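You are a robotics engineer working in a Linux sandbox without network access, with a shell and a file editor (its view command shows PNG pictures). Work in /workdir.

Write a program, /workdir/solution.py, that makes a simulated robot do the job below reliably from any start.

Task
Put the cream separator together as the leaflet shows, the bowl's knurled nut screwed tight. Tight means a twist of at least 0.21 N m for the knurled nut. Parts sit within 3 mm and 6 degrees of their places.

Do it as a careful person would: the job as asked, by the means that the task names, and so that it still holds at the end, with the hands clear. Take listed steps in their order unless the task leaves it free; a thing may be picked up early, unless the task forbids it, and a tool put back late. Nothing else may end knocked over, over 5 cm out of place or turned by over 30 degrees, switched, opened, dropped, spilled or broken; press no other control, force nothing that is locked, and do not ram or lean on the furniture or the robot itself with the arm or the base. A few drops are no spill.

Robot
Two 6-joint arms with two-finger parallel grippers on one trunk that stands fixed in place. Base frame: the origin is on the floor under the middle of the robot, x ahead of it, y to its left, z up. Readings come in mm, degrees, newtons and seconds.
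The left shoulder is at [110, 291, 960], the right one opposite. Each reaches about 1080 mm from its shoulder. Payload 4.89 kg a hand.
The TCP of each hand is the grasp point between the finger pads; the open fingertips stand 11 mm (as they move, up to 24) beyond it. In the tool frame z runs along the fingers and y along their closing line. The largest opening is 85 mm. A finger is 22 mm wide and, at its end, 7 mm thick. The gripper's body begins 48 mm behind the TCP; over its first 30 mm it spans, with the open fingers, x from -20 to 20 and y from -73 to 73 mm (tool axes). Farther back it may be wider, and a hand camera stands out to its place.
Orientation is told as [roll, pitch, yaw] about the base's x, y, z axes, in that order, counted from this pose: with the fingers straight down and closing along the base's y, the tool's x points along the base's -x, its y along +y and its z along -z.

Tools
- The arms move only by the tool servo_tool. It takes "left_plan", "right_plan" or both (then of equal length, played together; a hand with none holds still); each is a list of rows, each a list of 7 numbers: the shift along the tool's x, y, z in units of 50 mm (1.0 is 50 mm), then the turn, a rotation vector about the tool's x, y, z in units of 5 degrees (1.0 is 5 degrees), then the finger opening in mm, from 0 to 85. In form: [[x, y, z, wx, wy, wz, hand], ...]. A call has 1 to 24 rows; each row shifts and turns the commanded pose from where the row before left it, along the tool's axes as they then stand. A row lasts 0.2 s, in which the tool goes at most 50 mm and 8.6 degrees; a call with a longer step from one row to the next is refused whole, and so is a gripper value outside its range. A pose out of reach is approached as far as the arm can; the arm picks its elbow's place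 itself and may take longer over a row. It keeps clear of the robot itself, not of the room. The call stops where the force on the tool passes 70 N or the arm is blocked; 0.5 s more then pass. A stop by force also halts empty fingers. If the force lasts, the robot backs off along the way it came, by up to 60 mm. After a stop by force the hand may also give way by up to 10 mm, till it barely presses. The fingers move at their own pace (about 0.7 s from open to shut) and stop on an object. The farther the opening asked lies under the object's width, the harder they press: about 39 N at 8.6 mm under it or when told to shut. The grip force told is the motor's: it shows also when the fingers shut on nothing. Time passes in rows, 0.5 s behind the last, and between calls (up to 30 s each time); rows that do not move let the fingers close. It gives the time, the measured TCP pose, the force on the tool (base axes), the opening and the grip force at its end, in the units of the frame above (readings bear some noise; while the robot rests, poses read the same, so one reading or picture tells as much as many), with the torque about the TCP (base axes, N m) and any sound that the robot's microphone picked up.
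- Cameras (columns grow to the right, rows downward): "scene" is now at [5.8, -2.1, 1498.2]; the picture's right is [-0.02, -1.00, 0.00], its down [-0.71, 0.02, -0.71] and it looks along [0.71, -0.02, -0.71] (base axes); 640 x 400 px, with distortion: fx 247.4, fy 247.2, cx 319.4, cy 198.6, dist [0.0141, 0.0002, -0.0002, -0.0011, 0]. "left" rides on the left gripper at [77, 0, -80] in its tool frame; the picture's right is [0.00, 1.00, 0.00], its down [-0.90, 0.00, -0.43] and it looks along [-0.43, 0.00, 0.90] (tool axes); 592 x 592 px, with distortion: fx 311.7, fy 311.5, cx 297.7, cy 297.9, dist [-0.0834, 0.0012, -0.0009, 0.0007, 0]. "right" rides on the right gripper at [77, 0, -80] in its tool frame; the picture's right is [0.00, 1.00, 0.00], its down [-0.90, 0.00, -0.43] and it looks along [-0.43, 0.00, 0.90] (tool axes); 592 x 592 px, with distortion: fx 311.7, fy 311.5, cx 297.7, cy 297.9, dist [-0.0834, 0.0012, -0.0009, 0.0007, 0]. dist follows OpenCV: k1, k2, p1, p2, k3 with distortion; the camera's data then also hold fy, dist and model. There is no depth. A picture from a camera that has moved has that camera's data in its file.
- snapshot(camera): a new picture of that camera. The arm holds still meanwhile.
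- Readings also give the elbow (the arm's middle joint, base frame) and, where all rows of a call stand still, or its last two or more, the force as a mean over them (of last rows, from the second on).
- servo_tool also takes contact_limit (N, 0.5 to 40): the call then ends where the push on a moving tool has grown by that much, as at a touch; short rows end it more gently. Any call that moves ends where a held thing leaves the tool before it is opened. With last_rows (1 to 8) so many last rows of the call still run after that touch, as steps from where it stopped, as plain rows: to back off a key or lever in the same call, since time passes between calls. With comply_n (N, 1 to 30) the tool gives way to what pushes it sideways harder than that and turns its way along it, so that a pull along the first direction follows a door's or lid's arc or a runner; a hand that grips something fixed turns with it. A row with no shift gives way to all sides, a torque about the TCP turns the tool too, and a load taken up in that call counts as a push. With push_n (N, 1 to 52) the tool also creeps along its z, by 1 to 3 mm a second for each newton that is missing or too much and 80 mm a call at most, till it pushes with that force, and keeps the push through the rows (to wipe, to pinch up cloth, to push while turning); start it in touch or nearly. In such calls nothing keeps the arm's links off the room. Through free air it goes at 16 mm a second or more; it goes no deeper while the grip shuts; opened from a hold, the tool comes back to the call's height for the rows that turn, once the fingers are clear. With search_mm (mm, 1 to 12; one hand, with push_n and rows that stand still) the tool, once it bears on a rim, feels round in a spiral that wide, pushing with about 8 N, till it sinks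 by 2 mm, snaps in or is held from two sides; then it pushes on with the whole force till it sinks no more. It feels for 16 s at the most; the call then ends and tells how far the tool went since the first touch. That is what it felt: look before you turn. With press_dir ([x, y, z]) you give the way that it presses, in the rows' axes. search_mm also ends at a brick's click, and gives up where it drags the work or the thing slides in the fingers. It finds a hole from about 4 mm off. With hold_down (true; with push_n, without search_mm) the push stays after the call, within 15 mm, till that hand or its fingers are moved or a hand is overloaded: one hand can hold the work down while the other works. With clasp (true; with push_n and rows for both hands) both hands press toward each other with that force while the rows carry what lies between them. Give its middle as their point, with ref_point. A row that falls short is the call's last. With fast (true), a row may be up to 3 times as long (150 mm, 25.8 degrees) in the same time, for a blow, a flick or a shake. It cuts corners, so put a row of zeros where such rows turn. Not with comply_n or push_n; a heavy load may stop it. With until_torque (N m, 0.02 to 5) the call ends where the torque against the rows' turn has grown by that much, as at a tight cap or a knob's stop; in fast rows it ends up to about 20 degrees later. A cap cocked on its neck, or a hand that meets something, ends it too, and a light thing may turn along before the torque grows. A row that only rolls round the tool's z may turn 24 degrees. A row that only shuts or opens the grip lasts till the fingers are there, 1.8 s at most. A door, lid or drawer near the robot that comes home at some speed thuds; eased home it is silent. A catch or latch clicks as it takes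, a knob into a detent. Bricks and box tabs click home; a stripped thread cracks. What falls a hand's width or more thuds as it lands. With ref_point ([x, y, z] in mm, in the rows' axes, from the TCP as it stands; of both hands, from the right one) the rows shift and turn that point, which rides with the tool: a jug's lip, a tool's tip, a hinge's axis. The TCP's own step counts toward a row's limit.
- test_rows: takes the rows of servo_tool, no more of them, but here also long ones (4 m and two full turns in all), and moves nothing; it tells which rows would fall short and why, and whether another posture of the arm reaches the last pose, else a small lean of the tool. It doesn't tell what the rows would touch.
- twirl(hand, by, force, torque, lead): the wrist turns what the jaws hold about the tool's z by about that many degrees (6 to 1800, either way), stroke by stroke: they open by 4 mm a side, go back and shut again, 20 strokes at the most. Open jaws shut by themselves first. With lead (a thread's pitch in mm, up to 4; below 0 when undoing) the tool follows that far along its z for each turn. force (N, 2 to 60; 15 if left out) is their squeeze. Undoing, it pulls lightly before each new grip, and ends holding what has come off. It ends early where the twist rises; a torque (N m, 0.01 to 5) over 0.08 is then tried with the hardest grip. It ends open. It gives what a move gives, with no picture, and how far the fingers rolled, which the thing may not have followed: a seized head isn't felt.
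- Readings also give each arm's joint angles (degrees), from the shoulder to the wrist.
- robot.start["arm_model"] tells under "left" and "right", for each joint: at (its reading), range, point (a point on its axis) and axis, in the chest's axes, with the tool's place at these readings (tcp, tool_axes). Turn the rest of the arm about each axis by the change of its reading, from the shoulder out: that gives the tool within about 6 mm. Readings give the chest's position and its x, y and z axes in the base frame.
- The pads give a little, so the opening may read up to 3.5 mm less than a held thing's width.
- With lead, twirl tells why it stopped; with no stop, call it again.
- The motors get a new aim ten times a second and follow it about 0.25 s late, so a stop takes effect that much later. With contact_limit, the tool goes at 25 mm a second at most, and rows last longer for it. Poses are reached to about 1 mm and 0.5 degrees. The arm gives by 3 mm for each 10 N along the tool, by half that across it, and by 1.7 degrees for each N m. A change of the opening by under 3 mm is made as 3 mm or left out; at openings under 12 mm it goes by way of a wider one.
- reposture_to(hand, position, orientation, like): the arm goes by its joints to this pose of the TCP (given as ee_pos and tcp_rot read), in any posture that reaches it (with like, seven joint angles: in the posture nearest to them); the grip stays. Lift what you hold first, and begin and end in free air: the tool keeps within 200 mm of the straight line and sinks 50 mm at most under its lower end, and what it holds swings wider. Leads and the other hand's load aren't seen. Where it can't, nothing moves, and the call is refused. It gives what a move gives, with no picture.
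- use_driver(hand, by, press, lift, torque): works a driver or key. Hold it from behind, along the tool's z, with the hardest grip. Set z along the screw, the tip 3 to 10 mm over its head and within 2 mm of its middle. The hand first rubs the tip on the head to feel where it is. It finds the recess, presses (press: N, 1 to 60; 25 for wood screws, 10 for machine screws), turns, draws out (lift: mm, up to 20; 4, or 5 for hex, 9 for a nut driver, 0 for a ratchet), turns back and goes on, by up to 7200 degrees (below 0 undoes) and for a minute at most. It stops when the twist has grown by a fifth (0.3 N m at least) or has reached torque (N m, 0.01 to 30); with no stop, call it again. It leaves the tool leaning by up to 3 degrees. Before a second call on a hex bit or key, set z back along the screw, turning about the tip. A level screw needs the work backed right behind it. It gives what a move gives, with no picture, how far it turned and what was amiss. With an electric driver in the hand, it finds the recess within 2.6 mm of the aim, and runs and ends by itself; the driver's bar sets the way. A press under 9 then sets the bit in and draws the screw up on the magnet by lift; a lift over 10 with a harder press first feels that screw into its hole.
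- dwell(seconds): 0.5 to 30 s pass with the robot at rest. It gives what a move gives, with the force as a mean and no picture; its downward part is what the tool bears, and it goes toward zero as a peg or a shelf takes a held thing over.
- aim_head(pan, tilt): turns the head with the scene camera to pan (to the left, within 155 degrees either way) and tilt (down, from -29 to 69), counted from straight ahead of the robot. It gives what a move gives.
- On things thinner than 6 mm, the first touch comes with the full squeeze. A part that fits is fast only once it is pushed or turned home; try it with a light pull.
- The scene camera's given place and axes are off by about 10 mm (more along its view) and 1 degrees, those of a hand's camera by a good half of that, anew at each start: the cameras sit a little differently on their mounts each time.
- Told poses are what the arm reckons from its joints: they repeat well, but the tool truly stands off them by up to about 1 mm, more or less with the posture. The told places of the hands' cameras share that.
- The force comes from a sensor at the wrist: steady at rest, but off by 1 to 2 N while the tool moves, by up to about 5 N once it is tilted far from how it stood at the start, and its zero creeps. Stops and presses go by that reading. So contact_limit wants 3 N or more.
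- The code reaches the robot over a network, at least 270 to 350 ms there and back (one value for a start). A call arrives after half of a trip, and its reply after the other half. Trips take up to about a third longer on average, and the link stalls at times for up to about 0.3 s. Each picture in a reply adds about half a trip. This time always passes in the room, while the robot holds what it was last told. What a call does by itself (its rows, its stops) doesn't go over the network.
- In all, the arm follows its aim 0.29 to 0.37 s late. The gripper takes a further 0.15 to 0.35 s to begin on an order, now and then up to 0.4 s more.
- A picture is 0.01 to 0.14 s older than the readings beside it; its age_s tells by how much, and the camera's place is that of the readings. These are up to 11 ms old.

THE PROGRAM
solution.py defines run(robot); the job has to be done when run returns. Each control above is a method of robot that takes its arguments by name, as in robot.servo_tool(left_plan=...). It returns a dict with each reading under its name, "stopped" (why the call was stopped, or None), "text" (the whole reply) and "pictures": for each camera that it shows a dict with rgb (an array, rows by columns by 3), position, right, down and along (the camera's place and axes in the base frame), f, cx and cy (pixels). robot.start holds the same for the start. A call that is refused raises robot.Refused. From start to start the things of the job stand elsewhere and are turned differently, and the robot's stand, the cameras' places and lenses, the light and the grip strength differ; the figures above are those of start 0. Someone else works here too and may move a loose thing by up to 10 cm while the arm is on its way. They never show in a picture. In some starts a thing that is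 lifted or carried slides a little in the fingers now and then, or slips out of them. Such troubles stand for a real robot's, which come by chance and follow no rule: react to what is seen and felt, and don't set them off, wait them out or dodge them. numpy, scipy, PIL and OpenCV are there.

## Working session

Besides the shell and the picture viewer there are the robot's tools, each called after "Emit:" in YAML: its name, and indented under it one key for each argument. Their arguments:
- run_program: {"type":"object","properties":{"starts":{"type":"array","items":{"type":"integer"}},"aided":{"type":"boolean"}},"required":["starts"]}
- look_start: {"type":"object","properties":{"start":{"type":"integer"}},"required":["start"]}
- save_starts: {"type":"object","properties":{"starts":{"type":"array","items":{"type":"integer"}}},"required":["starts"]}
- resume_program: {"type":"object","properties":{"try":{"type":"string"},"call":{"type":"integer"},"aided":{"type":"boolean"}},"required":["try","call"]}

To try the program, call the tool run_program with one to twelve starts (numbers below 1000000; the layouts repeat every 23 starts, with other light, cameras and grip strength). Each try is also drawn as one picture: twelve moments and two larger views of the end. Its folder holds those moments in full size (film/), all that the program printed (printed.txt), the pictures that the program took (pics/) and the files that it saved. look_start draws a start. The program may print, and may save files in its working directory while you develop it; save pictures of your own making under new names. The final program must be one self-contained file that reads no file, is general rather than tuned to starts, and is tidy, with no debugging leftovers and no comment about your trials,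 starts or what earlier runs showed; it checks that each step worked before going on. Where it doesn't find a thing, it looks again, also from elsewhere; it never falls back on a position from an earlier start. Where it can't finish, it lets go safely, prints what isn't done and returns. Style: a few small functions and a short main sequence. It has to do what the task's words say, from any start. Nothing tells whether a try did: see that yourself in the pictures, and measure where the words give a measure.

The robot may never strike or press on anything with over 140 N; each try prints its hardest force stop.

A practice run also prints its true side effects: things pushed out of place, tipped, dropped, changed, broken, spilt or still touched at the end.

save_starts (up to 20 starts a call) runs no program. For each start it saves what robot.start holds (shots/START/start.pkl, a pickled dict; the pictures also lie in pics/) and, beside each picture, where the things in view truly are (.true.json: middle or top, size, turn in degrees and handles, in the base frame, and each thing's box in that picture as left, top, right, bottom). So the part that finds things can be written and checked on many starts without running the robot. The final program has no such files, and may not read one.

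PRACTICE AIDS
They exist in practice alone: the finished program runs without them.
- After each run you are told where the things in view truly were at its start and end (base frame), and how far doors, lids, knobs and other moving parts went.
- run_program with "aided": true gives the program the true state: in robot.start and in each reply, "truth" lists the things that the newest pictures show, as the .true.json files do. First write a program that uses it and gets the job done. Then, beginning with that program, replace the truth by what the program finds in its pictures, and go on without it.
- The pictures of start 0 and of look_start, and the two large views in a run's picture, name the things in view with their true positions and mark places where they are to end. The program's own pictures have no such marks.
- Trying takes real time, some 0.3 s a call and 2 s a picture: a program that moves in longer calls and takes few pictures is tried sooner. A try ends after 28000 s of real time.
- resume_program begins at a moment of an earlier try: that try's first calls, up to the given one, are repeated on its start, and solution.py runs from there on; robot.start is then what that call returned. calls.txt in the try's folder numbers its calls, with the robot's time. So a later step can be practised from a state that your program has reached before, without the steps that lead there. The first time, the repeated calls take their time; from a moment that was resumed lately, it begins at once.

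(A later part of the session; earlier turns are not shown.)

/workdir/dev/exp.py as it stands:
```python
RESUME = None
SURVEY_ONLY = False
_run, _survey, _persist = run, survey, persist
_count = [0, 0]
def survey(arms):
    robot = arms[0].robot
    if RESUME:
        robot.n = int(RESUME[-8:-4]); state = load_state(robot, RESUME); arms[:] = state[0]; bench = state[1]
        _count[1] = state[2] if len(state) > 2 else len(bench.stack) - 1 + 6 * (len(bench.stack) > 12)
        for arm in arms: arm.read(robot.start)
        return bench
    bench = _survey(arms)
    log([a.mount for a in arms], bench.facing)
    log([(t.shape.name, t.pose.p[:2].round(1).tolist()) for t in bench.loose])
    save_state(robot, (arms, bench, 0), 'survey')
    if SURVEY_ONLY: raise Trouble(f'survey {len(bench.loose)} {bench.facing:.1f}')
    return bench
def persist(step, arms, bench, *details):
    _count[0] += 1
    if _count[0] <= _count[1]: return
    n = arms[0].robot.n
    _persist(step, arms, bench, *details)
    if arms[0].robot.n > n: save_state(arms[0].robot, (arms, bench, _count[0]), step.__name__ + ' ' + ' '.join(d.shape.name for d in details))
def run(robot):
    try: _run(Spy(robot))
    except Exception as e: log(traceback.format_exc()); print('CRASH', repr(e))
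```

```bash
cd /workdir && ls && wc -l src/*.py && cat build.sh res.sh && cat src/10_motion.py
```

```text
__pycache__
build.sh
dev
pics
res.sh
runs
shots
solution.py
src
src_021
start0
tab.py
  219 src/10_motion.py
  152 src/20_shapes.py
  347 src/30_vision.py
  343 src/40_bench.py
  221 src/50_hands.py
  275 src/60_work.py
  181 src/90_main.py
 1738 total
#!/bin/bash
cd /workdir
if [ "$1" = dev ]; then cat src/*.py dev/hook.py dev/exp.py > solution.py; else cat src/*.py | grep -v '#DBG$' > solution.py; fi
python3 -m py_compile solution.py
#!/bin/bash
# res.sh RUNPREFIX CALL : build dev to resume from that state ; res.sh : fresh
cd /workdir
if [ -n "$1" ]; then p=$(ls -d /workdir/runs/$1*/state_$(printf %04d $2).pkl); sed -i "1s|.*|RESUME = '$p'|" dev/exp.py; else sed -i "1s|.*|RESUME = None|" dev/exp.py; fi
head -1 dev/exp.py; ./build.sh dev
"""Assembles the cream separator in the order of its leaflet."""
from contextlib import suppress
from copy import copy
from dataclasses import dataclass, replace
from itertools import product

import cv2
import numpy as np
from scipy import ndimage
from scipy.optimize import least_squares
from scipy.spatial.transform import Rotation

TABLE, BOARD = 740.0, 748.0
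UP = np.array([0.0, 0.0, 1.0])
FINGERS_DOWN = np.diag([-1.0, 1.0, -1.0])
CAMERA_IN_TOOL = np.array([77.0, 0.0, -80.0])


class Trouble(Exception):
    """A step did not go as planned."""


# ---------------------------------------------------------------- geometry

def turn(vector):
    """Rotation matrix of a rotation vector in degrees."""
    return cv2.Rodrigues(np.radians(np.asarray(vector, float)))[0]


def turn_vector(matrix):
    return Rotation.from_matrix(matrix).as_rotvec(degrees=True)


def wrap(degrees):
    return (degrees + 180.0) % 360.0 - 180.0


def heading(vector):
    return np.degrees(np.arctan2(vector[1], vector[0]))


def towards(degrees):
    return np.array([np.cos(np.radians(degrees)), np.sin(np.radians(degrees)), 0.0])


def unit(vectors):
    return vectors / np.maximum(np.linalg.norm(vectors, axis=-1, keepdims=True), 1e-9)


def angle_between(a, b):
    return np.degrees(np.arctan2(np.linalg.norm(np.cross(a, b)), a @ b))


def apart(a, b):
    """The distance between places, seen from above."""
    return np.linalg.norm((np.asarray(a)[..., :2] - np.asarray(b)[..., :2]), axis=-1)


def swing(a, b):
    """The least rotation that takes direction a to direction b."""
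    return turn(unit(np.cross(a, b)) * angle_between(a, b))


@dataclass
class Pose:
    p: np.ndarray
    R: np.ndarray

    def __matmul__(self, other):
        return Pose(self.p + self.R @ other.p, self.R @ other.R)

    def inverse(self):
        return Pose(-self.R.T @ self.p, self.R.T)

    def apply(self, points):
        return np.asarray(points) @ self.R.T + self.p

    def shifted(self, shift):
        return Pose(self.p + shift, self.R)

    def at_height(self, z):
        return self.shifted((z - self.p[2]) * UP)


def upright(x, y, z, yaw=0.0):
    return Pose(np.array([x, y, z], float), turn(yaw * UP))


def tool_axes(yaw, lean=0.0, roll=0.0):
    """Fingers down, their tips swung by lean away from the camera and by roll along the closing line."""
    return turn(yaw * UP) @ turn([roll, 0, 0]) @ turn([0, -lean, 0]) @ FINGERS_DOWN


# ---------------------------------------------------------------- arms

class Arm:
    def __init__(self, robot, side):
        self.robot, self.side = robot, side
        self.sign = 1 if side == "left" else -1
        self.base = np.array([60.0, 420.0 * self.sign, 960.0])
        self.mount, self.green, self.hold = np.zeros(6), None, None
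        self.left_limit = 470.0
        self.read(robot.start)
        self.opening = min(self.width, 85.0)

    def read(self, reply):
        angles = Rotation.from_euler("xyz", reply[self.side + "_tcp_rot"], degrees=True)
        self.pose = Pose(np.array(reply[self.side + "_ee_pos"], float), angles.as_matrix() @ FINGERS_DOWN)
        self.force = np.array(reply[self.side + "_force"], float)
        self.moment = np.array(reply[self.side + "_moment"], float)
        self.width = reply[self.side + "_grip_width"]
        self.reply = reply
        return reply

    def bearing(self, point):
        return heading(np.asarray(point)[:2] - self.base[:2])

    def posture(self, pose):
        """The wrist's middle, the way that the arm points, the wrist's link and the forearm's end, from the base."""
        wrist = pose.p - 242 * pose.R[:, 2] - self.base
        ahead = towards(heading(wrist) + self.sign * np.degrees(np.arcsin(134 / max(np.hypot(*wrist[:2]), 135))))
        fingers = pose.R[:, 2]
        link = unit(fingers @ ahead * UP - fingers[2] * ahead)
        end = wrist - 100 * link
        return wrist, ahead, link, end @ ahead * ahead + end[2] * UP

    def spare(self, pose):
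        """Roughly how many mm the arm has to spare at this pose; below 0 it cannot take it."""
        wrist, _, link, end = self.posture(pose)
        roll = np.degrees(np.arccos(np.clip(-link @ pose.R[:, 0], -1, 1)))
        return min(815 - np.linalg.norm(end), 3 * (168 - roll), np.hypot(*wrist[:2]) - 250,
                   self.left_limit - 8 - self.base[1] - end[1])

    def links(self, pose):
        """Points along the middle of the forearm and the wrist."""
        wrist, ahead, link, end = self.posture(pose)
        along = np.linalg.norm(end) / 2 + 18
        elbow = along * unit(end) + np.sqrt(max(425 ** 2 - along ** 2, 0)) * unit(end @ ahead * UP - end[2] * ahead)
        joints = elbow, end, wrist - 100 * link, wrist
        return self.base + np.vstack([np.linspace(a, b, 8) for a, b in zip(joints, joints[1:])])

    def off_wall(self, pose, margin=0.0):
        """The pose, shifted to the right as far as is needed to keep the forearm off the wall."""
        while (excess := self.base[1] + self.posture(pose)[3][1] + margin - self.left_limit) > 0.5:
            pose = pose.shifted([0, -excess, 0])
        return pose

    def reachable(self, pose):
        """The pose, drawn off the wall and in toward the shoulder as far as is needed."""
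        for _ in range(80):
            pose = self.off_wall(pose, 13)
            if np.linalg.norm(self.posture(pose)[3]) < 809:
                break
            pose = pose.shifted(-4 * towards(self.bearing(pose.p)))
        return pose

    def yaw_and_lean(self, pose):
        """Splits an orientation into a yaw within the wrist's range and the rest."""
        level = swing(pose.R[:, 2], -UP) @ pose.R
        bearing = self.bearing(pose.p - 242 * pose.R[:, 2])
        yaw = bearing + wrap(heading(-level[:, 0]) - bearing)
        return yaw, turn_vector(turn(-yaw * UP) @ pose.R @ FINGERS_DOWN)

    def line(self, start, end, step):
        """Poses along a straight line, eased at both ends."""
        (yaw0, lean0), (yaw1, lean1) = self.yaw_and_lean(start), self.yaw_and_lean(end)
        angle = np.hypot(yaw1 - yaw0, np.linalg.norm(lean1 - lean0))
        count = int(np.ceil(max(np.linalg.norm(end.p - start.p) / step, angle / 7.5, 1)))
        shares = np.cumsum([0.5] + [1.0] * (count - 1) + [0.5]) / count if count > 1 else [1.0]
        return [Pose(start.p + s * (end.p - start.p),
                     turn((yaw0 + s * (yaw1 - yaw0)) * UP) @ turn(lean0 + s * (lean1 - lean0)) @ FINGERS_DOWN)
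                for s in shares]

    def send(self, rows, **options):
        plan = [[float(v) for v in row] + [float(self.opening)] for row in rows]
        return self.read(self.robot.servo_tool(**{self.side + "_plan": plan}, **options))

    def follow(self, waypoints, **options):
        """Goes along poses that lie close together; false if the hand was stopped or fell short."""
        path = [self.pose]
        for waypoint in map(self.off_wall, waypoints + waypoints[-1:]):
            path += self.line(path[-1], waypoint, 48) if np.linalg.norm(waypoint.p - path[-1].p) > 48 else [waypoint]
        for first in range(0, len(path) - 1, 24):
            leg = path[first:first + 25]
            steps = [a.inverse() @ b for a, b in zip(leg, leg[1:])]
            self.send([[*(s.p / 50), *(turn_vector(s.R) / 5)] for s in steps], **options)
            if self.reply["stopped"] or np.linalg.norm(self.pose.p - leg[-1].p) > 8:
                return False
        return True

    def move(self, *poses, step=45.0, **options):
        """Goes straight from pose to pose; false if the hand was stopped or fell short."""
        path = [self.pose]
        for pose in poses:
            path += self.line(path[-1], pose, step)
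        return self.follow(path[1:], **options)

    def roam(self, *poses):
        """Like move, through free air, and only as far as the arm reaches."""
        path = [self.pose]
        for pose in poses:
            path += self.line(path[-1], self.reachable(pose), 45)
        return self.follow([self.reachable(pose) for pose in path[1:]])

    def settle(self, pose):
        """Goes to a pose nearby and takes out what is left of the error."""
        for share in (1.0, 0.7, 0.7):
            miss = pose.p - self.pose.p
            if np.linalg.norm(miss[:2]) < 0.55 and abs(miss[2]) < 1:
                break
            if not self.move(pose.shifted((share - 1) * miss), step=10.0, contact_limit=8):
                raise Trouble("the hand has met something")

    def grip(self, opening):
        self.opening = float(np.clip(opening, 0, 85))
        self.send([[0] * 6] * 3)

    def look(self):
        return View(self.robot.snapshot(camera=self.side)["pictures"][self.side], self)
```

```bash
cd /workdir && cat src/20_shapes.py src/30_vision.py
```

```text
# ---------------------------------------------------------------- the parts

GREEN, GREY, WOOD, GOLD, BLUE, RED, BLACK = range(7)
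TINTS = np.array([[0, 0], [0.24, 0.12], [0.52, -0.35], [0.55, -0.9], [-0.25, 0.65], [1.1, 0.05]], np.float32)


def circle(radius, z, count):
    angles = np.arange(count) * 2 * np.pi / count
    return np.c_[radius * np.cos(angles), radius * np.sin(angles), np.full(count, z)]


class Shape:
    """A turned part: its section as (radius, height) corners, and which of them show as edges."""

    def __init__(self, name, section, edges, colour, patches, rest=TABLE):
        self.name, self.colour, self.rest = name, colour, rest
        self.section = np.array(section, float)
        self.radius, self.height = self.section.max(0)
        self.solid = np.zeros((int(self.height * 4) + 2, int(self.radius * 4) + 2), np.uint8)
        cv2.fillPoly(self.solid, [np.round(self.section * 4).astype(np.int32)], 1)
        underneath = np.maximum.accumulate(self.solid[::-1])[::-1][::2, ::2]
        self.gaps = cv2.distanceTransform(1 - np.pad(underneath, (0, 200)), cv2.DIST_L2, 5) / 2
        self.points = np.vstack([circle(r, z, int(np.clip(2 * r, 24, 90))) for r, z in self.section[edges]])
        self.tangents = unit(np.cross(UP, self.points))
        self.patches = np.vstack([circle(r, z, 12) for r, z in patches])

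    def distance(self, points):
        """Roughly how far points (in the part's frame) are from the part and from the room under it."""
        spots = np.round(2 * np.c_[points[:, 2], apart(points, 0 * UP)]).astype(int)
        return self.gaps[tuple(spots.clip(0, np.array(self.gaps.shape) - 1).T)]

    def outline(self, eye):
        """Points on the edges that this eye may see, and their tangents."""
        return self.points, self.tangents

    def contains(self, points):
        column = np.round(np.hypot(points[..., 0], points[..., 1]) * 4).astype(int)
        row = np.round(points[..., 2] * 4).astype(int)
        rows, columns = self.solid.shape
        inside = (row >= 0) & (row < rows) & (column < columns)
        return inside & (self.solid[row.clip(0, rows - 1), column.clip(0, columns - 1)] > 0)

    def hides(self, points, eye):
        """Which of these points the part itself hides from the eye (all in its own frame)."""
        depths = np.arange(1.5, 2 * self.radius + self.height, 1.0)[:, None]
        return np.concatenate([self.contains(some[:, None] + unit(eye - some)[:, None] * depths).any(1)
                               for some in np.array_split(points, len(points) // 500 + 1)])


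class AllRound(Shape):
    """A part as it shows from any side: with all its corners, and with the lines along its flanks."""

    def __init__(self, shape):
        corners = shape.section
        sides = [(a, b) for a, b in zip(corners, np.roll(corners, -1, 0)) if a[0] + b[0] and np.hypot(*(b - a)) > 6]
        middles = [(a + b) / 2 + 0.4 * unit(b - a)[::-1] * [1, -1] for a, b in sides]
        super().__init__(shape.name, corners, [1], shape.colour, middles)
        distinct = corners[(corners[:, 0] > 0) & (apart(corners, np.roll(corners, -1, 0)) > 1.5)]
        self.points = np.vstack([circle(r, z, int(30 + r / 2)) for r, z in distinct])
        self.tangents = unit(np.cross(UP, self.points))
        self.flanks = [(a, b) for a, b in sides if b[1] > a[1] + 5]

    def outline(self, eye):
        points, tangents = [self.points], [self.tangents]
        for a, b in self.flanks:
            outward, upward = unit(b - a)
            cosine = (upward * a[0] + outward * (eye[2] - a[1])) / (upward * np.hypot(*eye[:2]) + 1e-6)
            line = np.linspace(a, b, int(np.hypot(*(b - a)) / 2))[1:-1] + 0.4 * np.array([upward, -outward])
            for sign in (-1, 1) if abs(cosine) < 1 else ():
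                plane = np.array([towards(heading(eye) + sign * np.degrees(np.arccos(cosine))), UP])
                points.append(line @ plane)
                tangents.append(np.tile(unit(b - a) @ plane, (len(line), 1)))
        return np.vstack(points), np.vstack(tangents)


class Peg(Shape):
    """The tap peg: its tip at the origin, its shaft along z and the long side of its head along x."""
    HEAD, CORE, ROUND, SHAFT = 110 * UP, np.array([15.7, 4.1, 6.9]), 3.0, 5.75

    def __init__(self):
        super().__init__("tap peg", [(0, 0), (6, 0), (6, 100), (20, 100), (20, 120), (0, 120)], [1], RED, [(0, 0)])
        self.patches = np.array([[5.8 * x, 5.8 * y, z] for x, y, _ in circle(1, 0, 8) for z in range(10, 95, 12)])

    def distance(self, points):
        head = np.abs(points - self.HEAD) - self.CORE
        shaft = np.stack([np.hypot(points[..., 0], points[..., 1]) - self.SHAFT, np.abs(points[..., 2] - 55) - 55], -1)
        return np.minimum(*(np.linalg.norm(np.maximum(d, 0), axis=-1) for d in (head, shaft + self.ROUND))) - self.ROUND

    def contains(self, points):
        return self.distance(points) < -0.4

    def outline(self, eye):
        side = unit(np.cross(UP, eye))
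        marks = [(sign * self.SHAFT * side + z * UP, UP) for sign in (-1, 1) for z in range(8, 98, 5)]
        down = unit(np.cross(side, eye - 4 * UP))
        down *= -np.sign(down[2])
        end = self.ROUND * (UP + down) + (self.SHAFT - self.ROUND) * unit(down * [1, 1, 0])
        marks += [(end + k * side, side) for k in np.linspace(-1, 1, 5)]
        for axis, half, count in zip(np.eye(3), self.CORE, (12, 4, 6)):
            across = unit(np.cross(axis, eye - self.HEAD))
            for normal, share in product((across, -across), np.linspace(-0.85, 0.85, count)):
                marks.append((self.HEAD + np.sign(normal.round(6)) * self.CORE + self.ROUND * normal + share * half * axis, axis))
        return tuple(np.array(column) for column in zip(*marks))


HOUSING = Shape("housing", [(0, 0), (88, 0), (88, 15), (66.8, 77), (56, 77), (56, 81), (52, 85.8), (11, 85.8),
                            (11, 93), (5, 93), (5, 110), (0, 115)], [3, 5, 6, 8], RED, [(62, 77)])
BASE = Shape("bowl base", [(6.5, 0), (34, 0), (34, 10), (28, 10), (28.1, 11.4), (11.6, 29.2), (8.8, 29.2), (8.8, 80),
                           (5, 83), (0, 83), (0, 22), (5, 22)], [2, 4, 5, 8], GREY, [(20, 21), (31, 10)])
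SEAL = Shape("rubber seal", [(29.8, 2), (32, 0), (33.9, 2), (32, 4)], [0, 2], BLACK, [(32, 3.5)], TABLE + 24)
DISC = Shape("cone disc", [(27, 0), (28, 0), (28, 1.7), (12.6, 17.5), (9.6, 17.5), (9.6, 16.2), (12.4, 16.2)],
             [2, 3, 4], GREY, [(21, 9)], TABLE + 22)
TOP_DISC = Shape("necked top disc", [(27, 0), (28, 0), (28, 1.7), (12.5, 17.5), (12.5, 33), (9.7, 33), (9.7, 17)],
                 [2, 3, 4, 5], GOLD, [(21, 9)], TABLE + 22)
HOOD = Shape("bowl hood", [(30, 0), (34, 0), (34, 22.3), (17, 39.6), (17, 57), (9.4, 57), (9.4, 38), (30, 20)],
             [2, 3, 4, 5], GREY, [(25, 31), (13, 57)])
NUT = Shape("knurled nut", [(9, 0), (15.8, 0), (15.8, 11.3), (8.8, 12.4)], [1, 2, 3], GOLD, [(12.5, 12)])
SKIM = Shape("skim milk spout", [(58.5, 0), (62, 0), (62, 62.7), (58.7, 62.7), (58.5, 36), (23.5, 74), (23.5, 71),
                                 (58.5, 30)], [1, 2, 3, 5], GREY, [(35, 62), (60, 62)])
CREAM = Shape("cream spout", [(58.5, 0), (62, 0), (62, 50), (58.5, 50), (58.5, 12), (22, 33), (20, 32.5), (58.5, 6)],
              [2, 3, 6], GOLD, [(35, 25), (60, 50)])
CHAMBER = Shape("float chamber", [(0, 0), (56, 0), (56, 6), (62, 6), (62, 10.1), (30, 11.8), (29.2, 47.2), (26.8, 47.2),
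                                  (26.8, 11), (0, 11)], [4, 5, 6, 7], GREY, [(45, 11.5), (28, 47.3)])
FLOAT = Shape("float", [(0, 0), (23, 0), (23, 11.7), (20.2, 15.6), (6.3, 16), (6.3, 30), (5.1, 32), (0, 32)],
              [2, 3, 6], BLUE, [(15, 16)])
TANK = Shape("milk tank", [(0, 0), (25, 0), (25, 12), (42, 14), (79.5, 42), (87.5, 101), (91, 101), (91, 102.8),
                           (84.7, 102.8), (77, 43), (42.9, 15.8), (0, 15)], [7, 8, 9, 10], GREY,
             [(57, 31), (87.5, 103)])
PEG = Peg()
STAND = Shape("stand", [(0, 0), (12.5, 0), (12.5, 37), (8, 43), (0, 43)], [2], WOOD, [(4, 43)])
COUNTS = {TANK: 1, SKIM: 1, CREAM: 1, CHAMBER: 1, FLOAT: 1, HOOD: 1, BASE: 1, TOP_DISC: 1, SEAL: 1, DISC: 6, NUT: 1, PEG: 1}
ALL_ROUND = {shape: shape if shape in (SEAL, PEG) else AllRound(shape) for shape in COUNTS}
PIPES = {SKIM: np.linspace([72, 0, 44.5], [136, 0, 38.5], 9), CREAM: np.linspace([72, 0, 19], [136, 0, 13.5], 9)}
PIPE_RADII = np.linspace(10.3, 8.6, 9)


@dataclass(eq=False)
class Seat:
    """A step of the leaflet: the height of the part's foot when home and when it first enters, and its guide."""
    shape: Shape
    height: float
    entry: float
    guide: Shape = HOUSING
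    yaws: tuple = tuple(range(0, 360, 10))


BOWL = [Seat(BASE, 833, 855), Seat(SEAL, 843, 916), *(Seat(DISC, 847.7 + 2.9 * i, 916) for i in range(6)),
        Seat(TOP_DISC, 865, 916), Seat(HOOD, 847.3, 916), Seat(NUT, 912.8, 916)]
TOWER = [Seat(SKIM, 817.2, 917, yaws=(90,)), Seat(CREAM, 873.1, 917, SKIM, (-90,)), Seat(CHAMBER, 916, 924, CREAM),
         Seat(FLOAT, 927, 964, CHAMBER), Seat(TANK, 951, 964, CHAMBER), Seat(PEG, 967, 990, TANK, (-90, 90))]


# ---------------------------------------------------------------- seeing

def fingertip(opening):
    """How far the fingertips stand beyond the TCP at this opening."""
    return np.sqrt(57.15 ** 2 - (opening / 2 - 5.5) ** 2) - 32.85


def mount_pose(mount):
    return Pose(mount[:3], turn(mount[3:]))


def alignment(field, normals):
    """1 where an edge of the picture has this normal, -1 where it runs across."""
    nx, ny = normals[..., 0], normals[..., 1]
    return field[..., 0] * (nx * nx - ny * ny) + field[..., 1] * 2 * nx * ny


class View:
    """A picture of a hand's camera, with colours told relative to the table's green."""

    def __init__(self, picture, arm):
        self.arm, self.tool, self.opening = arm, arm.pose, arm.width
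        self.told = Pose(arm.pose.apply(CAMERA_IN_TOOL),
                         np.array([picture[k] for k in ("right", "down", "along")], float).T)
        self.focal = np.array([picture["f"], picture["fy"]])
        self.centre = np.array([picture["cx"], picture["cy"]])
        self.dist = np.array(picture["dist"], float)
        self.size = np.array(picture["rgb"].shape[1::-1])
        smooth = cv2.GaussianBlur(picture["rgb"].astype(np.float32), (0, 0), 0.8) + 4
        tint = np.log(smooth[..., [0, 2]] / smooth[..., 1:2])
        if arm.green is None:
            table = (tint < -0.04).all(2) & (smooth[..., 1] > 40)
            arm.green = np.median(tint[table], 0), np.median(smooth[table, 1])
        tint -= arm.green[0]
        self.labels = np.argmin([((tint - colour) ** 2).sum(2) for colour in TINTS], 0).astype(np.uint8)
        light = smooth.max(2)
        around = cv2.morphologyEx(light, cv2.MORPH_CLOSE, np.ones((21, 21)))
        self.dark = light < np.minimum(0.62 * around, 0.75 * arm.green[1])
        self.image = smooth * np.float32(95 / arm.green[1])
        gx, gy = (cv2.Sobel(20 * np.sqrt(self.image), -1, *order, scale=1 / 8) for order in ((1, 0), (0, 1)))
        field = np.dstack([(gx * gx - gy * gy).sum(2), 2 * (gx * gy).sum(2)])
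        self.field = cv2.GaussianBlur(field / (np.linalg.norm(field, axis=2, keepdims=True) + 25), (0, 0), 0.8)

    def mask(self, colour):
        return self.dark if colour == BLACK else self.labels == colour

    @property
    def eye(self):
        return self.told @ mount_pose(self.arm.mount)

    def project(self, points, eye=None):
        local = (eye or self.eye).inverse().apply(points)
        flat = (local[..., :2] / np.maximum(local[..., 2:], 1.0)).clip(-1.6, 1.6)
        x, y = flat[..., 0], flat[..., 1]
        k1, k2, p1, p2, k3 = self.dist
        r2 = x * x + y * y
        gain = 1 + r2 * (k1 + r2 * (k2 + r2 * k3))
        return self.centre + self.focal * np.stack([x * gain + 2 * p1 * x * y + p2 * (r2 + 2 * x * x),
                                                    y * gain + 2 * p2 * x * y + p1 * (r2 + 2 * y * y)], -1)

    def on_plane(self, pixels, z):
        matrix = np.array([[self.focal[0], 0, self.centre[0]], [0, self.focal[1], self.centre[1]], [0, 0, 1]])
        flat = cv2.undistortPoints(np.array(pixels, float).reshape(-1, 1, 2), matrix, self.dist)[:, 0]
        rays = np.c_[flat, np.ones(len(flat))] @ self.eye.R.T
        return self.eye.p + rays * (z - self.eye.p[2]) / np.minimum(rays[:, 2:], -1e-3)

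    def at(self, image, pixels):
        spots = np.round(pixels).astype(int).clip(0, self.size - 1)
        return image[spots[..., 1], spots[..., 0]]

    def shows(self, points):
        """Which points lie in the picture and not behind the gripper."""
        pixels = self.project(points)
        seen = ((pixels > 4) & (pixels < self.size - 5)).all(-1)
        eye, local = (self.tool.inverse().apply(p) for p in (self.eye.p, points))
        half, tip = self.opening / 2, fingertip(self.opening) + 1
        for low, high in (((-13, half - 1, -30), (13, half + 14, tip)), ((-13, -half - 14, -30), (13, 1 - half, tip)),
                          ((-20, -75, -150), (20, 75, -24))):
            with np.errstate(divide="ignore", invalid="ignore"):
                a, b = (low - eye) / (local - eye), (high - eye) / (local - eye)
            enter, leave = np.minimum(a, b).max(-1), np.maximum(a, b).min(-1)
            seen &= ~((enter < leave) & (enter < 1) & (leave > 0))
        return seen

    def covered(self, things, margin=3):
        """The mask of what these parts cover."""
        mask = np.zeros(self.size[::-1], np.uint8)
        for shape, pose in things:
            rings = np.vstack([circle(max(r + margin, 0), z, 24) for r, z in shape.section])
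            cv2.fillConvexPoly(mask, cv2.convexHull(self.project(pose.apply(rings)).astype(np.int32)), 1)
        return mask > 0

    def normals(self, points, tangents):
        pixels = self.project(points)
        along = unit(self.project(points + 0.2 * tangents) - pixels)
        return pixels, np.stack([along[..., 1], -along[..., 0]], -1)

    def edges(self, pixels, normals, window):
        """Offset along each normal to the best edge within the window, and that edge's strength."""
        offsets = np.arange(-np.ceil(window) - 1, np.ceil(window) + 1.1, 0.5)
        across = normals[:, ::-1] * [-1, 1]
        lines = [((pixels + k * across)[:, None] + offsets[:, None] * normals[:, None]).astype(np.float32)
                 for k in (-1.5, 0, 1.5)]
        profile = sum(cv2.remap(self.image, line, None, cv2.INTER_CUBIC) for line in lines) / 3
        slope = np.linalg.norm(profile[:, 2:] - profile[:, :-2], axis=2)
        before, here, after, offsets = slope[:, :-2], slope[:, 1:-1], slope[:, 2:], offsets[2:-2]
        peaks = here * (here >= before) * (here >= after)
        best = np.arange(len(pixels)), (np.sqrt(peaks) * np.exp(-(offsets / window) ** 2)).argmax(1)
        bend = np.minimum(before[best] - 2 * here[best] + after[best], -1e-6)
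        return offsets[best[1]] + (0.25 * (before[best] - after[best]) / bend).clip(-0.5, 0.5), peaks[best]


def visible(view, shape, pose, points, screens=()):
    """Which of a part's own points show; screens are other (shape, pose) pairs in the way."""
    world = pose.apply(points)
    seen = view.shows(world)
    for other, place in ((shape, pose), *screens):
        local, eye = (place.inverse().apply(p) for p in (world, view.eye.p))
        if other is not shape or place is not pose:
            ahead = np.linalg.norm(local, axis=1, keepdims=True) - other.radius - other.height / 2
            local = local + unit(eye - local) * np.maximum(ahead, 0)
        seen &= ~other.hides(local, eye)
    return seen


@dataclass
class Trace:
    """Edges in a view that go with points of a part."""
    view: View
    points: np.ndarray
    pixels: np.ndarray
    normals: np.ndarray
    weights: np.ndarray

    def errors(self, pose, eye=None):
        return ((self.view.project(pose.apply(self.points), eye) - self.pixels) * self.normals).sum(1)


def trace(view, shape, pose, window, screens=()):
    points, tangents = shape.outline(pose.inverse().apply(view.eye.p))
    seen = visible(view, shape, pose, points, screens)
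    if seen.sum() < 15:
        return None
    pixels, normals = view.normals(pose.apply(points[seen]), tangents[seen] @ pose.R.T)
    offsets, strength = view.edges(pixels, normals, window)
    return Trace(view, points[seen], pixels + offsets[:, None] * normals, normals, ((strength - 2) / 7).clip(0, 1))


@dataclass
class Sighting:
    pose: Pose
    match: float
    colour: float
    share: float

    @property
    def worth(self):
        return self.match * min(self.colour / 0.7, 1) * min(self.share / 0.6, 1)


def appraise(found, shape, pose, screens):
    """The shares of a part's edges that are matched, of its faces that have its colour, and of it that shows."""
    view, eye = found.view, pose.inverse().apply(found.view.eye.p)
    aligned = alignment(unit(view.at(view.field, found.pixels)), found.normals) > 0.75
    hits = (np.abs(found.errors(pose)) < 0.9) * aligned * np.minimum(2 * found.weights, 1)
    patches = shape.patches[visible(view, shape, pose, shape.patches, screens)]
    colours = view.at(view.mask(shape.colour), view.project(pose.apply(patches)))
    bare = ~shape.hides(shape.outline(eye)[0], eye)
    return hits.mean(), colours.sum() / max(len(colours), 4), len(hits) / max(bare.sum(), 1)


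def fit(views, shape, start, shift=(5, 5, 0), tilt=(0, 0, 0), screens=(), windows=(4, 2.5, 1.5, 1.5), frame=None):
    """Fits a part's edges to the pictures; it may be off by so much along and about the axes of the frame."""
    def posed(change):
        return frame @ Pose(change[:3], turn(change[3:])) @ local

    def errors(change):
        return np.concatenate([found.errors(posed(change)) for found in traces])

    frame = frame or upright(*start.p)
    local, change = frame.inverse() @ start, np.zeros(6)
    prior = np.diag(1 / np.square(np.r_[shift, tilt] + 0.01))
    for window in windows:
        traces = [found for view in views if (found := trace(view, shape, posed(change), window, screens))]
        if not traces:
            return Sighting(start, 0, 0, 0)
        for _ in range(2):
            misses = errors(change)
            slopes = np.stack([(errors(change + d) - misses) * 100 for d in np.eye(6) / 100], 1)
            weighted = slopes.T * np.concatenate([found.weights for found in traces]) / (1 + (3 * misses / window) ** 2)
            change -= np.linalg.solve(weighted @ slopes + prior, weighted @ misses + prior @ change)
    return Sighting(posed(change), *np.mean([appraise(found, shape, posed(change), screens) for found in traces], 0))


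def hunt(view, shape, start, shift, tilt, screens=(), frame=None):
    """Like fit, for a part that may be far off: tries many poses by chance and narrows down on the likeliest."""
    frame = frame or upright(*start.p)
    seen = fit([view], shape, start, np.minimum(shift, 2), np.minimum(tilt, 3), screens, frame=frame)
    points, tangents = shape.outline(start.inverse().apply(view.eye.p))
    shown = np.flatnonzero(visible(view, shape, start, points, screens))
    if seen.match > 0.72 or len(shown) < 15:
        return seen
    local, shown = frame.inverse() @ start, shown[::len(shown) // 80 + 1]
    points, tangents = local.apply(points[shown]), tangents[shown] @ local.R.T
    chance, others = np.random.default_rng(0), []
    for reach in (0.3, 0.6, 1.0):
        changes = np.zeros((1, 6))
        for scale, blur in ((reach, 5), (0.3 * reach, 3), (0.1, 1.5), (0.03, 0.5)):
            changes = chance.choice(changes, 1500) + scale * np.r_[shift, tilt] * chance.standard_normal((1500, 6))
            turns = Rotation.from_rotvec(changes[:, 3:], degrees=True).as_matrix().transpose(0, 2, 1)
            pixels, normals = view.normals(frame.apply(points @ turns + changes[:, None, :3]), tangents @ turns @ frame.R.T)
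            scores = alignment(view.at(cv2.GaussianBlur(view.field, (0, 0), blur), pixels), normals).mean(1)
            changes = changes[np.argsort(-scores)[:60]]
        others += [fit([view], shape, frame @ Pose(change[:3], turn(change[3:])) @ local,
                       np.minimum(shift, 2), np.minimum(tilt, 3), screens, frame=frame) for change in changes[:2]]
    other = max(others, key=lambda sighting: sighting.worth)
    return other if other.worth > seen.worth + 0.03 else seen


def edge_scores(view, shape, axes, places):
    """How well the picture's edges run along the part's, for many places at once."""
    points, tangents = shape.points[::2] @ axes.T, shape.tangents[::2] @ axes.T
    pixels, normals = view.normals(places[:, None] + points, tangents)
    return alignment(view.at(view.field, pixels), normals).mean(1)


def lying_peg(head, bearing, on_edge):
    """The peg on the table with its head here and its tip toward the bearing."""
    rise = 19.3 if on_edge else 7.2
    axes = turn(bearing * UP) @ turn([0, np.degrees((rise - 6.1) / 106) - 90, 0]) @ turn((0 if on_edge else 90) * UP)
    return Pose(np.r_[head[:2], TABLE + rise] - axes @ PEG.HEAD, axes)


def fit_lying_peg(view, pose, screens=(), windows=(4, 2.5, 1.5, 1.5)):
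    return fit([view], PEG, pose, (5, 5, 0), (0, 0, 4), screens, windows, upright(*pose.apply(PEG.HEAD)))


def search_peg(view, centre, span, allowed):
    """Sightings of the lying peg: a red bar with a wide end and nothing red beside it."""
    red = view.mask(RED)
    heads = view.on_plane(np.r_[np.argwhere(red[::2, ::2])[:, ::-1] * 2, [view.centre]], TABLE + 12)
    heads = heads[np.unique(np.round(heads / 3), axis=0, return_index=True)[1]]
    heads = heads[(np.linalg.norm(heads[:, :2] - centre[:2], axis=1) < 1.4 * span + 110) & allowed(heads)]
    if not len(heads):
        return []
    inside = [(x, 0, -6) for x in range(14, 108, 10)] + [(0, y, 0) for y in (-6, 0, 6)]
    outside = [(x, y, -8) for x in range(30, 110, 15) for y in (-13, 13)] + [(122, 0, -8), (-20, 0, -5)]
    bearings = np.arange(0, 360, 3)

    def share(marks, bearing):
        return view.at(red, view.project(heads[:, None] + np.array(marks) @ turn(bearing * UP).T)).mean(1)

    scores = np.array([share(inside, bearing) - share(outside, bearing) for bearing in bearings])
    row, column = np.unravel_index(scores.argmax(), scores.shape)
    if scores.max() < 0.45:
        return []
    ends = (heads[column], bearings[row]), (heads[column] + 100 * towards(bearings[row]), bearings[row] + 180)
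    seen = [fit_lying_peg(view, lying_peg(head + slide * towards(bearing), bearing, on_edge), (), (6, 4, 2.5, 1.5))
            for (head, bearing), slide, on_edge in product(ends, (-7, 0, 7), (False, True))]
    return sorted(seen, key=lambda sighting: -sighting.worth)[:2]


def search(view, shape, centre, span, foot, most, allowed=lambda places: np.ones(len(places), bool)):
    """Sightings of a part that rests at the height foot within span mm of a place, the best first."""
    if shape is PEG:
        return search_peg(view, centre, span, allowed)
    step = max(2 * (view.eye.p[2] - foot - shape.height / 2) / view.focal[0], 1.0)
    offsets = np.arange(-span, span + step, step)
    places = np.stack(np.meshgrid(centre[0] + offsets, centre[1] + offsets, [foot]), -1).reshape(-1, 3)
    near = np.pad(cv2.dilate(view.mask(shape.colour).astype(np.uint8), np.ones((3, 3)))[1:-1, 1:-1], 1)
    for patches, share in ((shape.patches[:12:6], 0.4), (shape.patches[::2], 0.5)):
        places = places[view.at(near, view.project(places[:, None] + patches)).mean(1) > share]
    places = places[view.shows(places + shape.height * UP) & allowed(places)]
    if not len(places):
        return []
    scores = np.concatenate([edge_scores(view, shape, np.eye(3), chunk)
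                             for chunk in np.array_split(places, len(places) // 2000 + 1)])
    sightings = []
    while len(sightings) < most and scores.max() > 0.1:
        best = places[scores.argmax()]
        sightings.append(fit([view], shape, upright(*best), (5, 5, 1)))
        scores[np.linalg.norm(places - best, axis=1) < 0.7 * shape.radius] = 0
    return sorted(sightings, key=lambda sighting: -sighting.worth)


def attitudes(count):
    """Attitudes whose z axes are spread evenly all round, and whose x axes are level."""
    tilts = np.degrees(np.arccos(np.linspace(1, -1, count)))
    return [turn(137.5 * i * UP) @ turn([tilt, 0, 0]) for i, tilt in enumerate(tilts)]


def match_map(view, field, shape, pose, shifts):
    """How well the picture's edges run along the part's outline when that is shifted by so many pixels."""
    eye = pose.inverse().apply(view.eye.p)
    points, tangents = (marks[::2] for marks in shape.outline(eye))
    bare = ~shape.hides(points, eye)
    pixels, normals = view.normals(pose.apply(points[bare]), tangents[bare] @ pose.R.T)
    return alignment(view.at(field, pixels + shifts[:, None]), normals).sum(1) / (bare.sum() + 30)


def locate(views, shape, centre, screens):
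    """The likeliest sighting of a part that lies in any attitude, with its middle near this place."""
    middles = centre + (20 + shape.radius / 3) * np.array(list(product(np.linspace(-1, 1, 25), repeat=3)))
    middle, fields, shifts = shape.height / 2 * UP, [], []
    for view in views:
        fields.append(cv2.GaussianBlur(view.field * ~view.covered(screens, -2)[..., None], (0, 0), 2))
        pixels = 3 * np.round((view.project(middles) - view.project(centre)) / 3)
        shifts.append(np.unique(pixels, axis=0, return_inverse=True))
    guesses = []
    for axes in attitudes(400):
        scores = sum(match_map(view, field, shape, Pose(centre - axes @ middle, axes), distinct)[index.ravel()]
                     for view, field, (distinct, index) in zip(views, fields, shifts))
        guesses.append((scores.max(), Pose(middles[scores.argmax()] - axes @ middle, axes)))
    poses = []
    for _, pose in sorted(guesses, key=lambda guess: -guess[0]):
        if len(poses) < 25 and all(angle_between(pose.R[:, 2], other.R[:, 2]) > 12 for other in poses):
            poses.append(pose)
    seen = [fit(views, shape, pose, (5, 5, 5), (8, 8, 8), (), (6, 4, 3, 2, 1.5), upright(*pose.apply(middle)))
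            for pose in poses]
    log('  locate', [(round(Thing(shape, s.pose).tilt), round(s.match, 2)) for s in sorted(seen, key=lambda s: -s.match)[:8]]) #DBG
    return max(seen, key=lambda sighting: sighting.match)


def calibrate(arm, sightings):
    """Finds how the camera sits on its mount from (view, shape, pose, key); one key is one standing part."""
    keys = list({key: pose.p.copy() for _, _, pose, key in sightings}.items())
    index = {key: i for i, (key, _) in enumerate(keys)}
    values = np.r_[arm.mount, np.ravel([place[:2] for _, place in keys])]

    def standing(values, shape, key):
        return upright(*values[6 + 2 * index[key]:8 + 2 * index[key]], shape.rest)

    def residuals(values):
        errors = [t.errors(standing(values, shape, key), t.view.told @ mount_pose(values[:6])) * t.weights
                  for t, shape, key in traces if t]
        return np.concatenate(errors + [values[:6] / [6, 6, 8, 0.6, 0.6, 0.6]])

    traces = [(trace(view, shape, pose, 2), shape, key) for view, shape, pose, key in sightings]
    for loss in ("soft_l1", "cauchy"):
        solution = least_squares(residuals, values, loss=loss, f_scale=0.5, x_scale="jac", max_nfev=25)
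        values = solution.x
        arm.mount = values[:6]
        traces = [(trace(view, shape, standing(values, shape, key), 1.5), shape, key)
                  for view, shape, _, key in sightings]
    return values[6:8]
```

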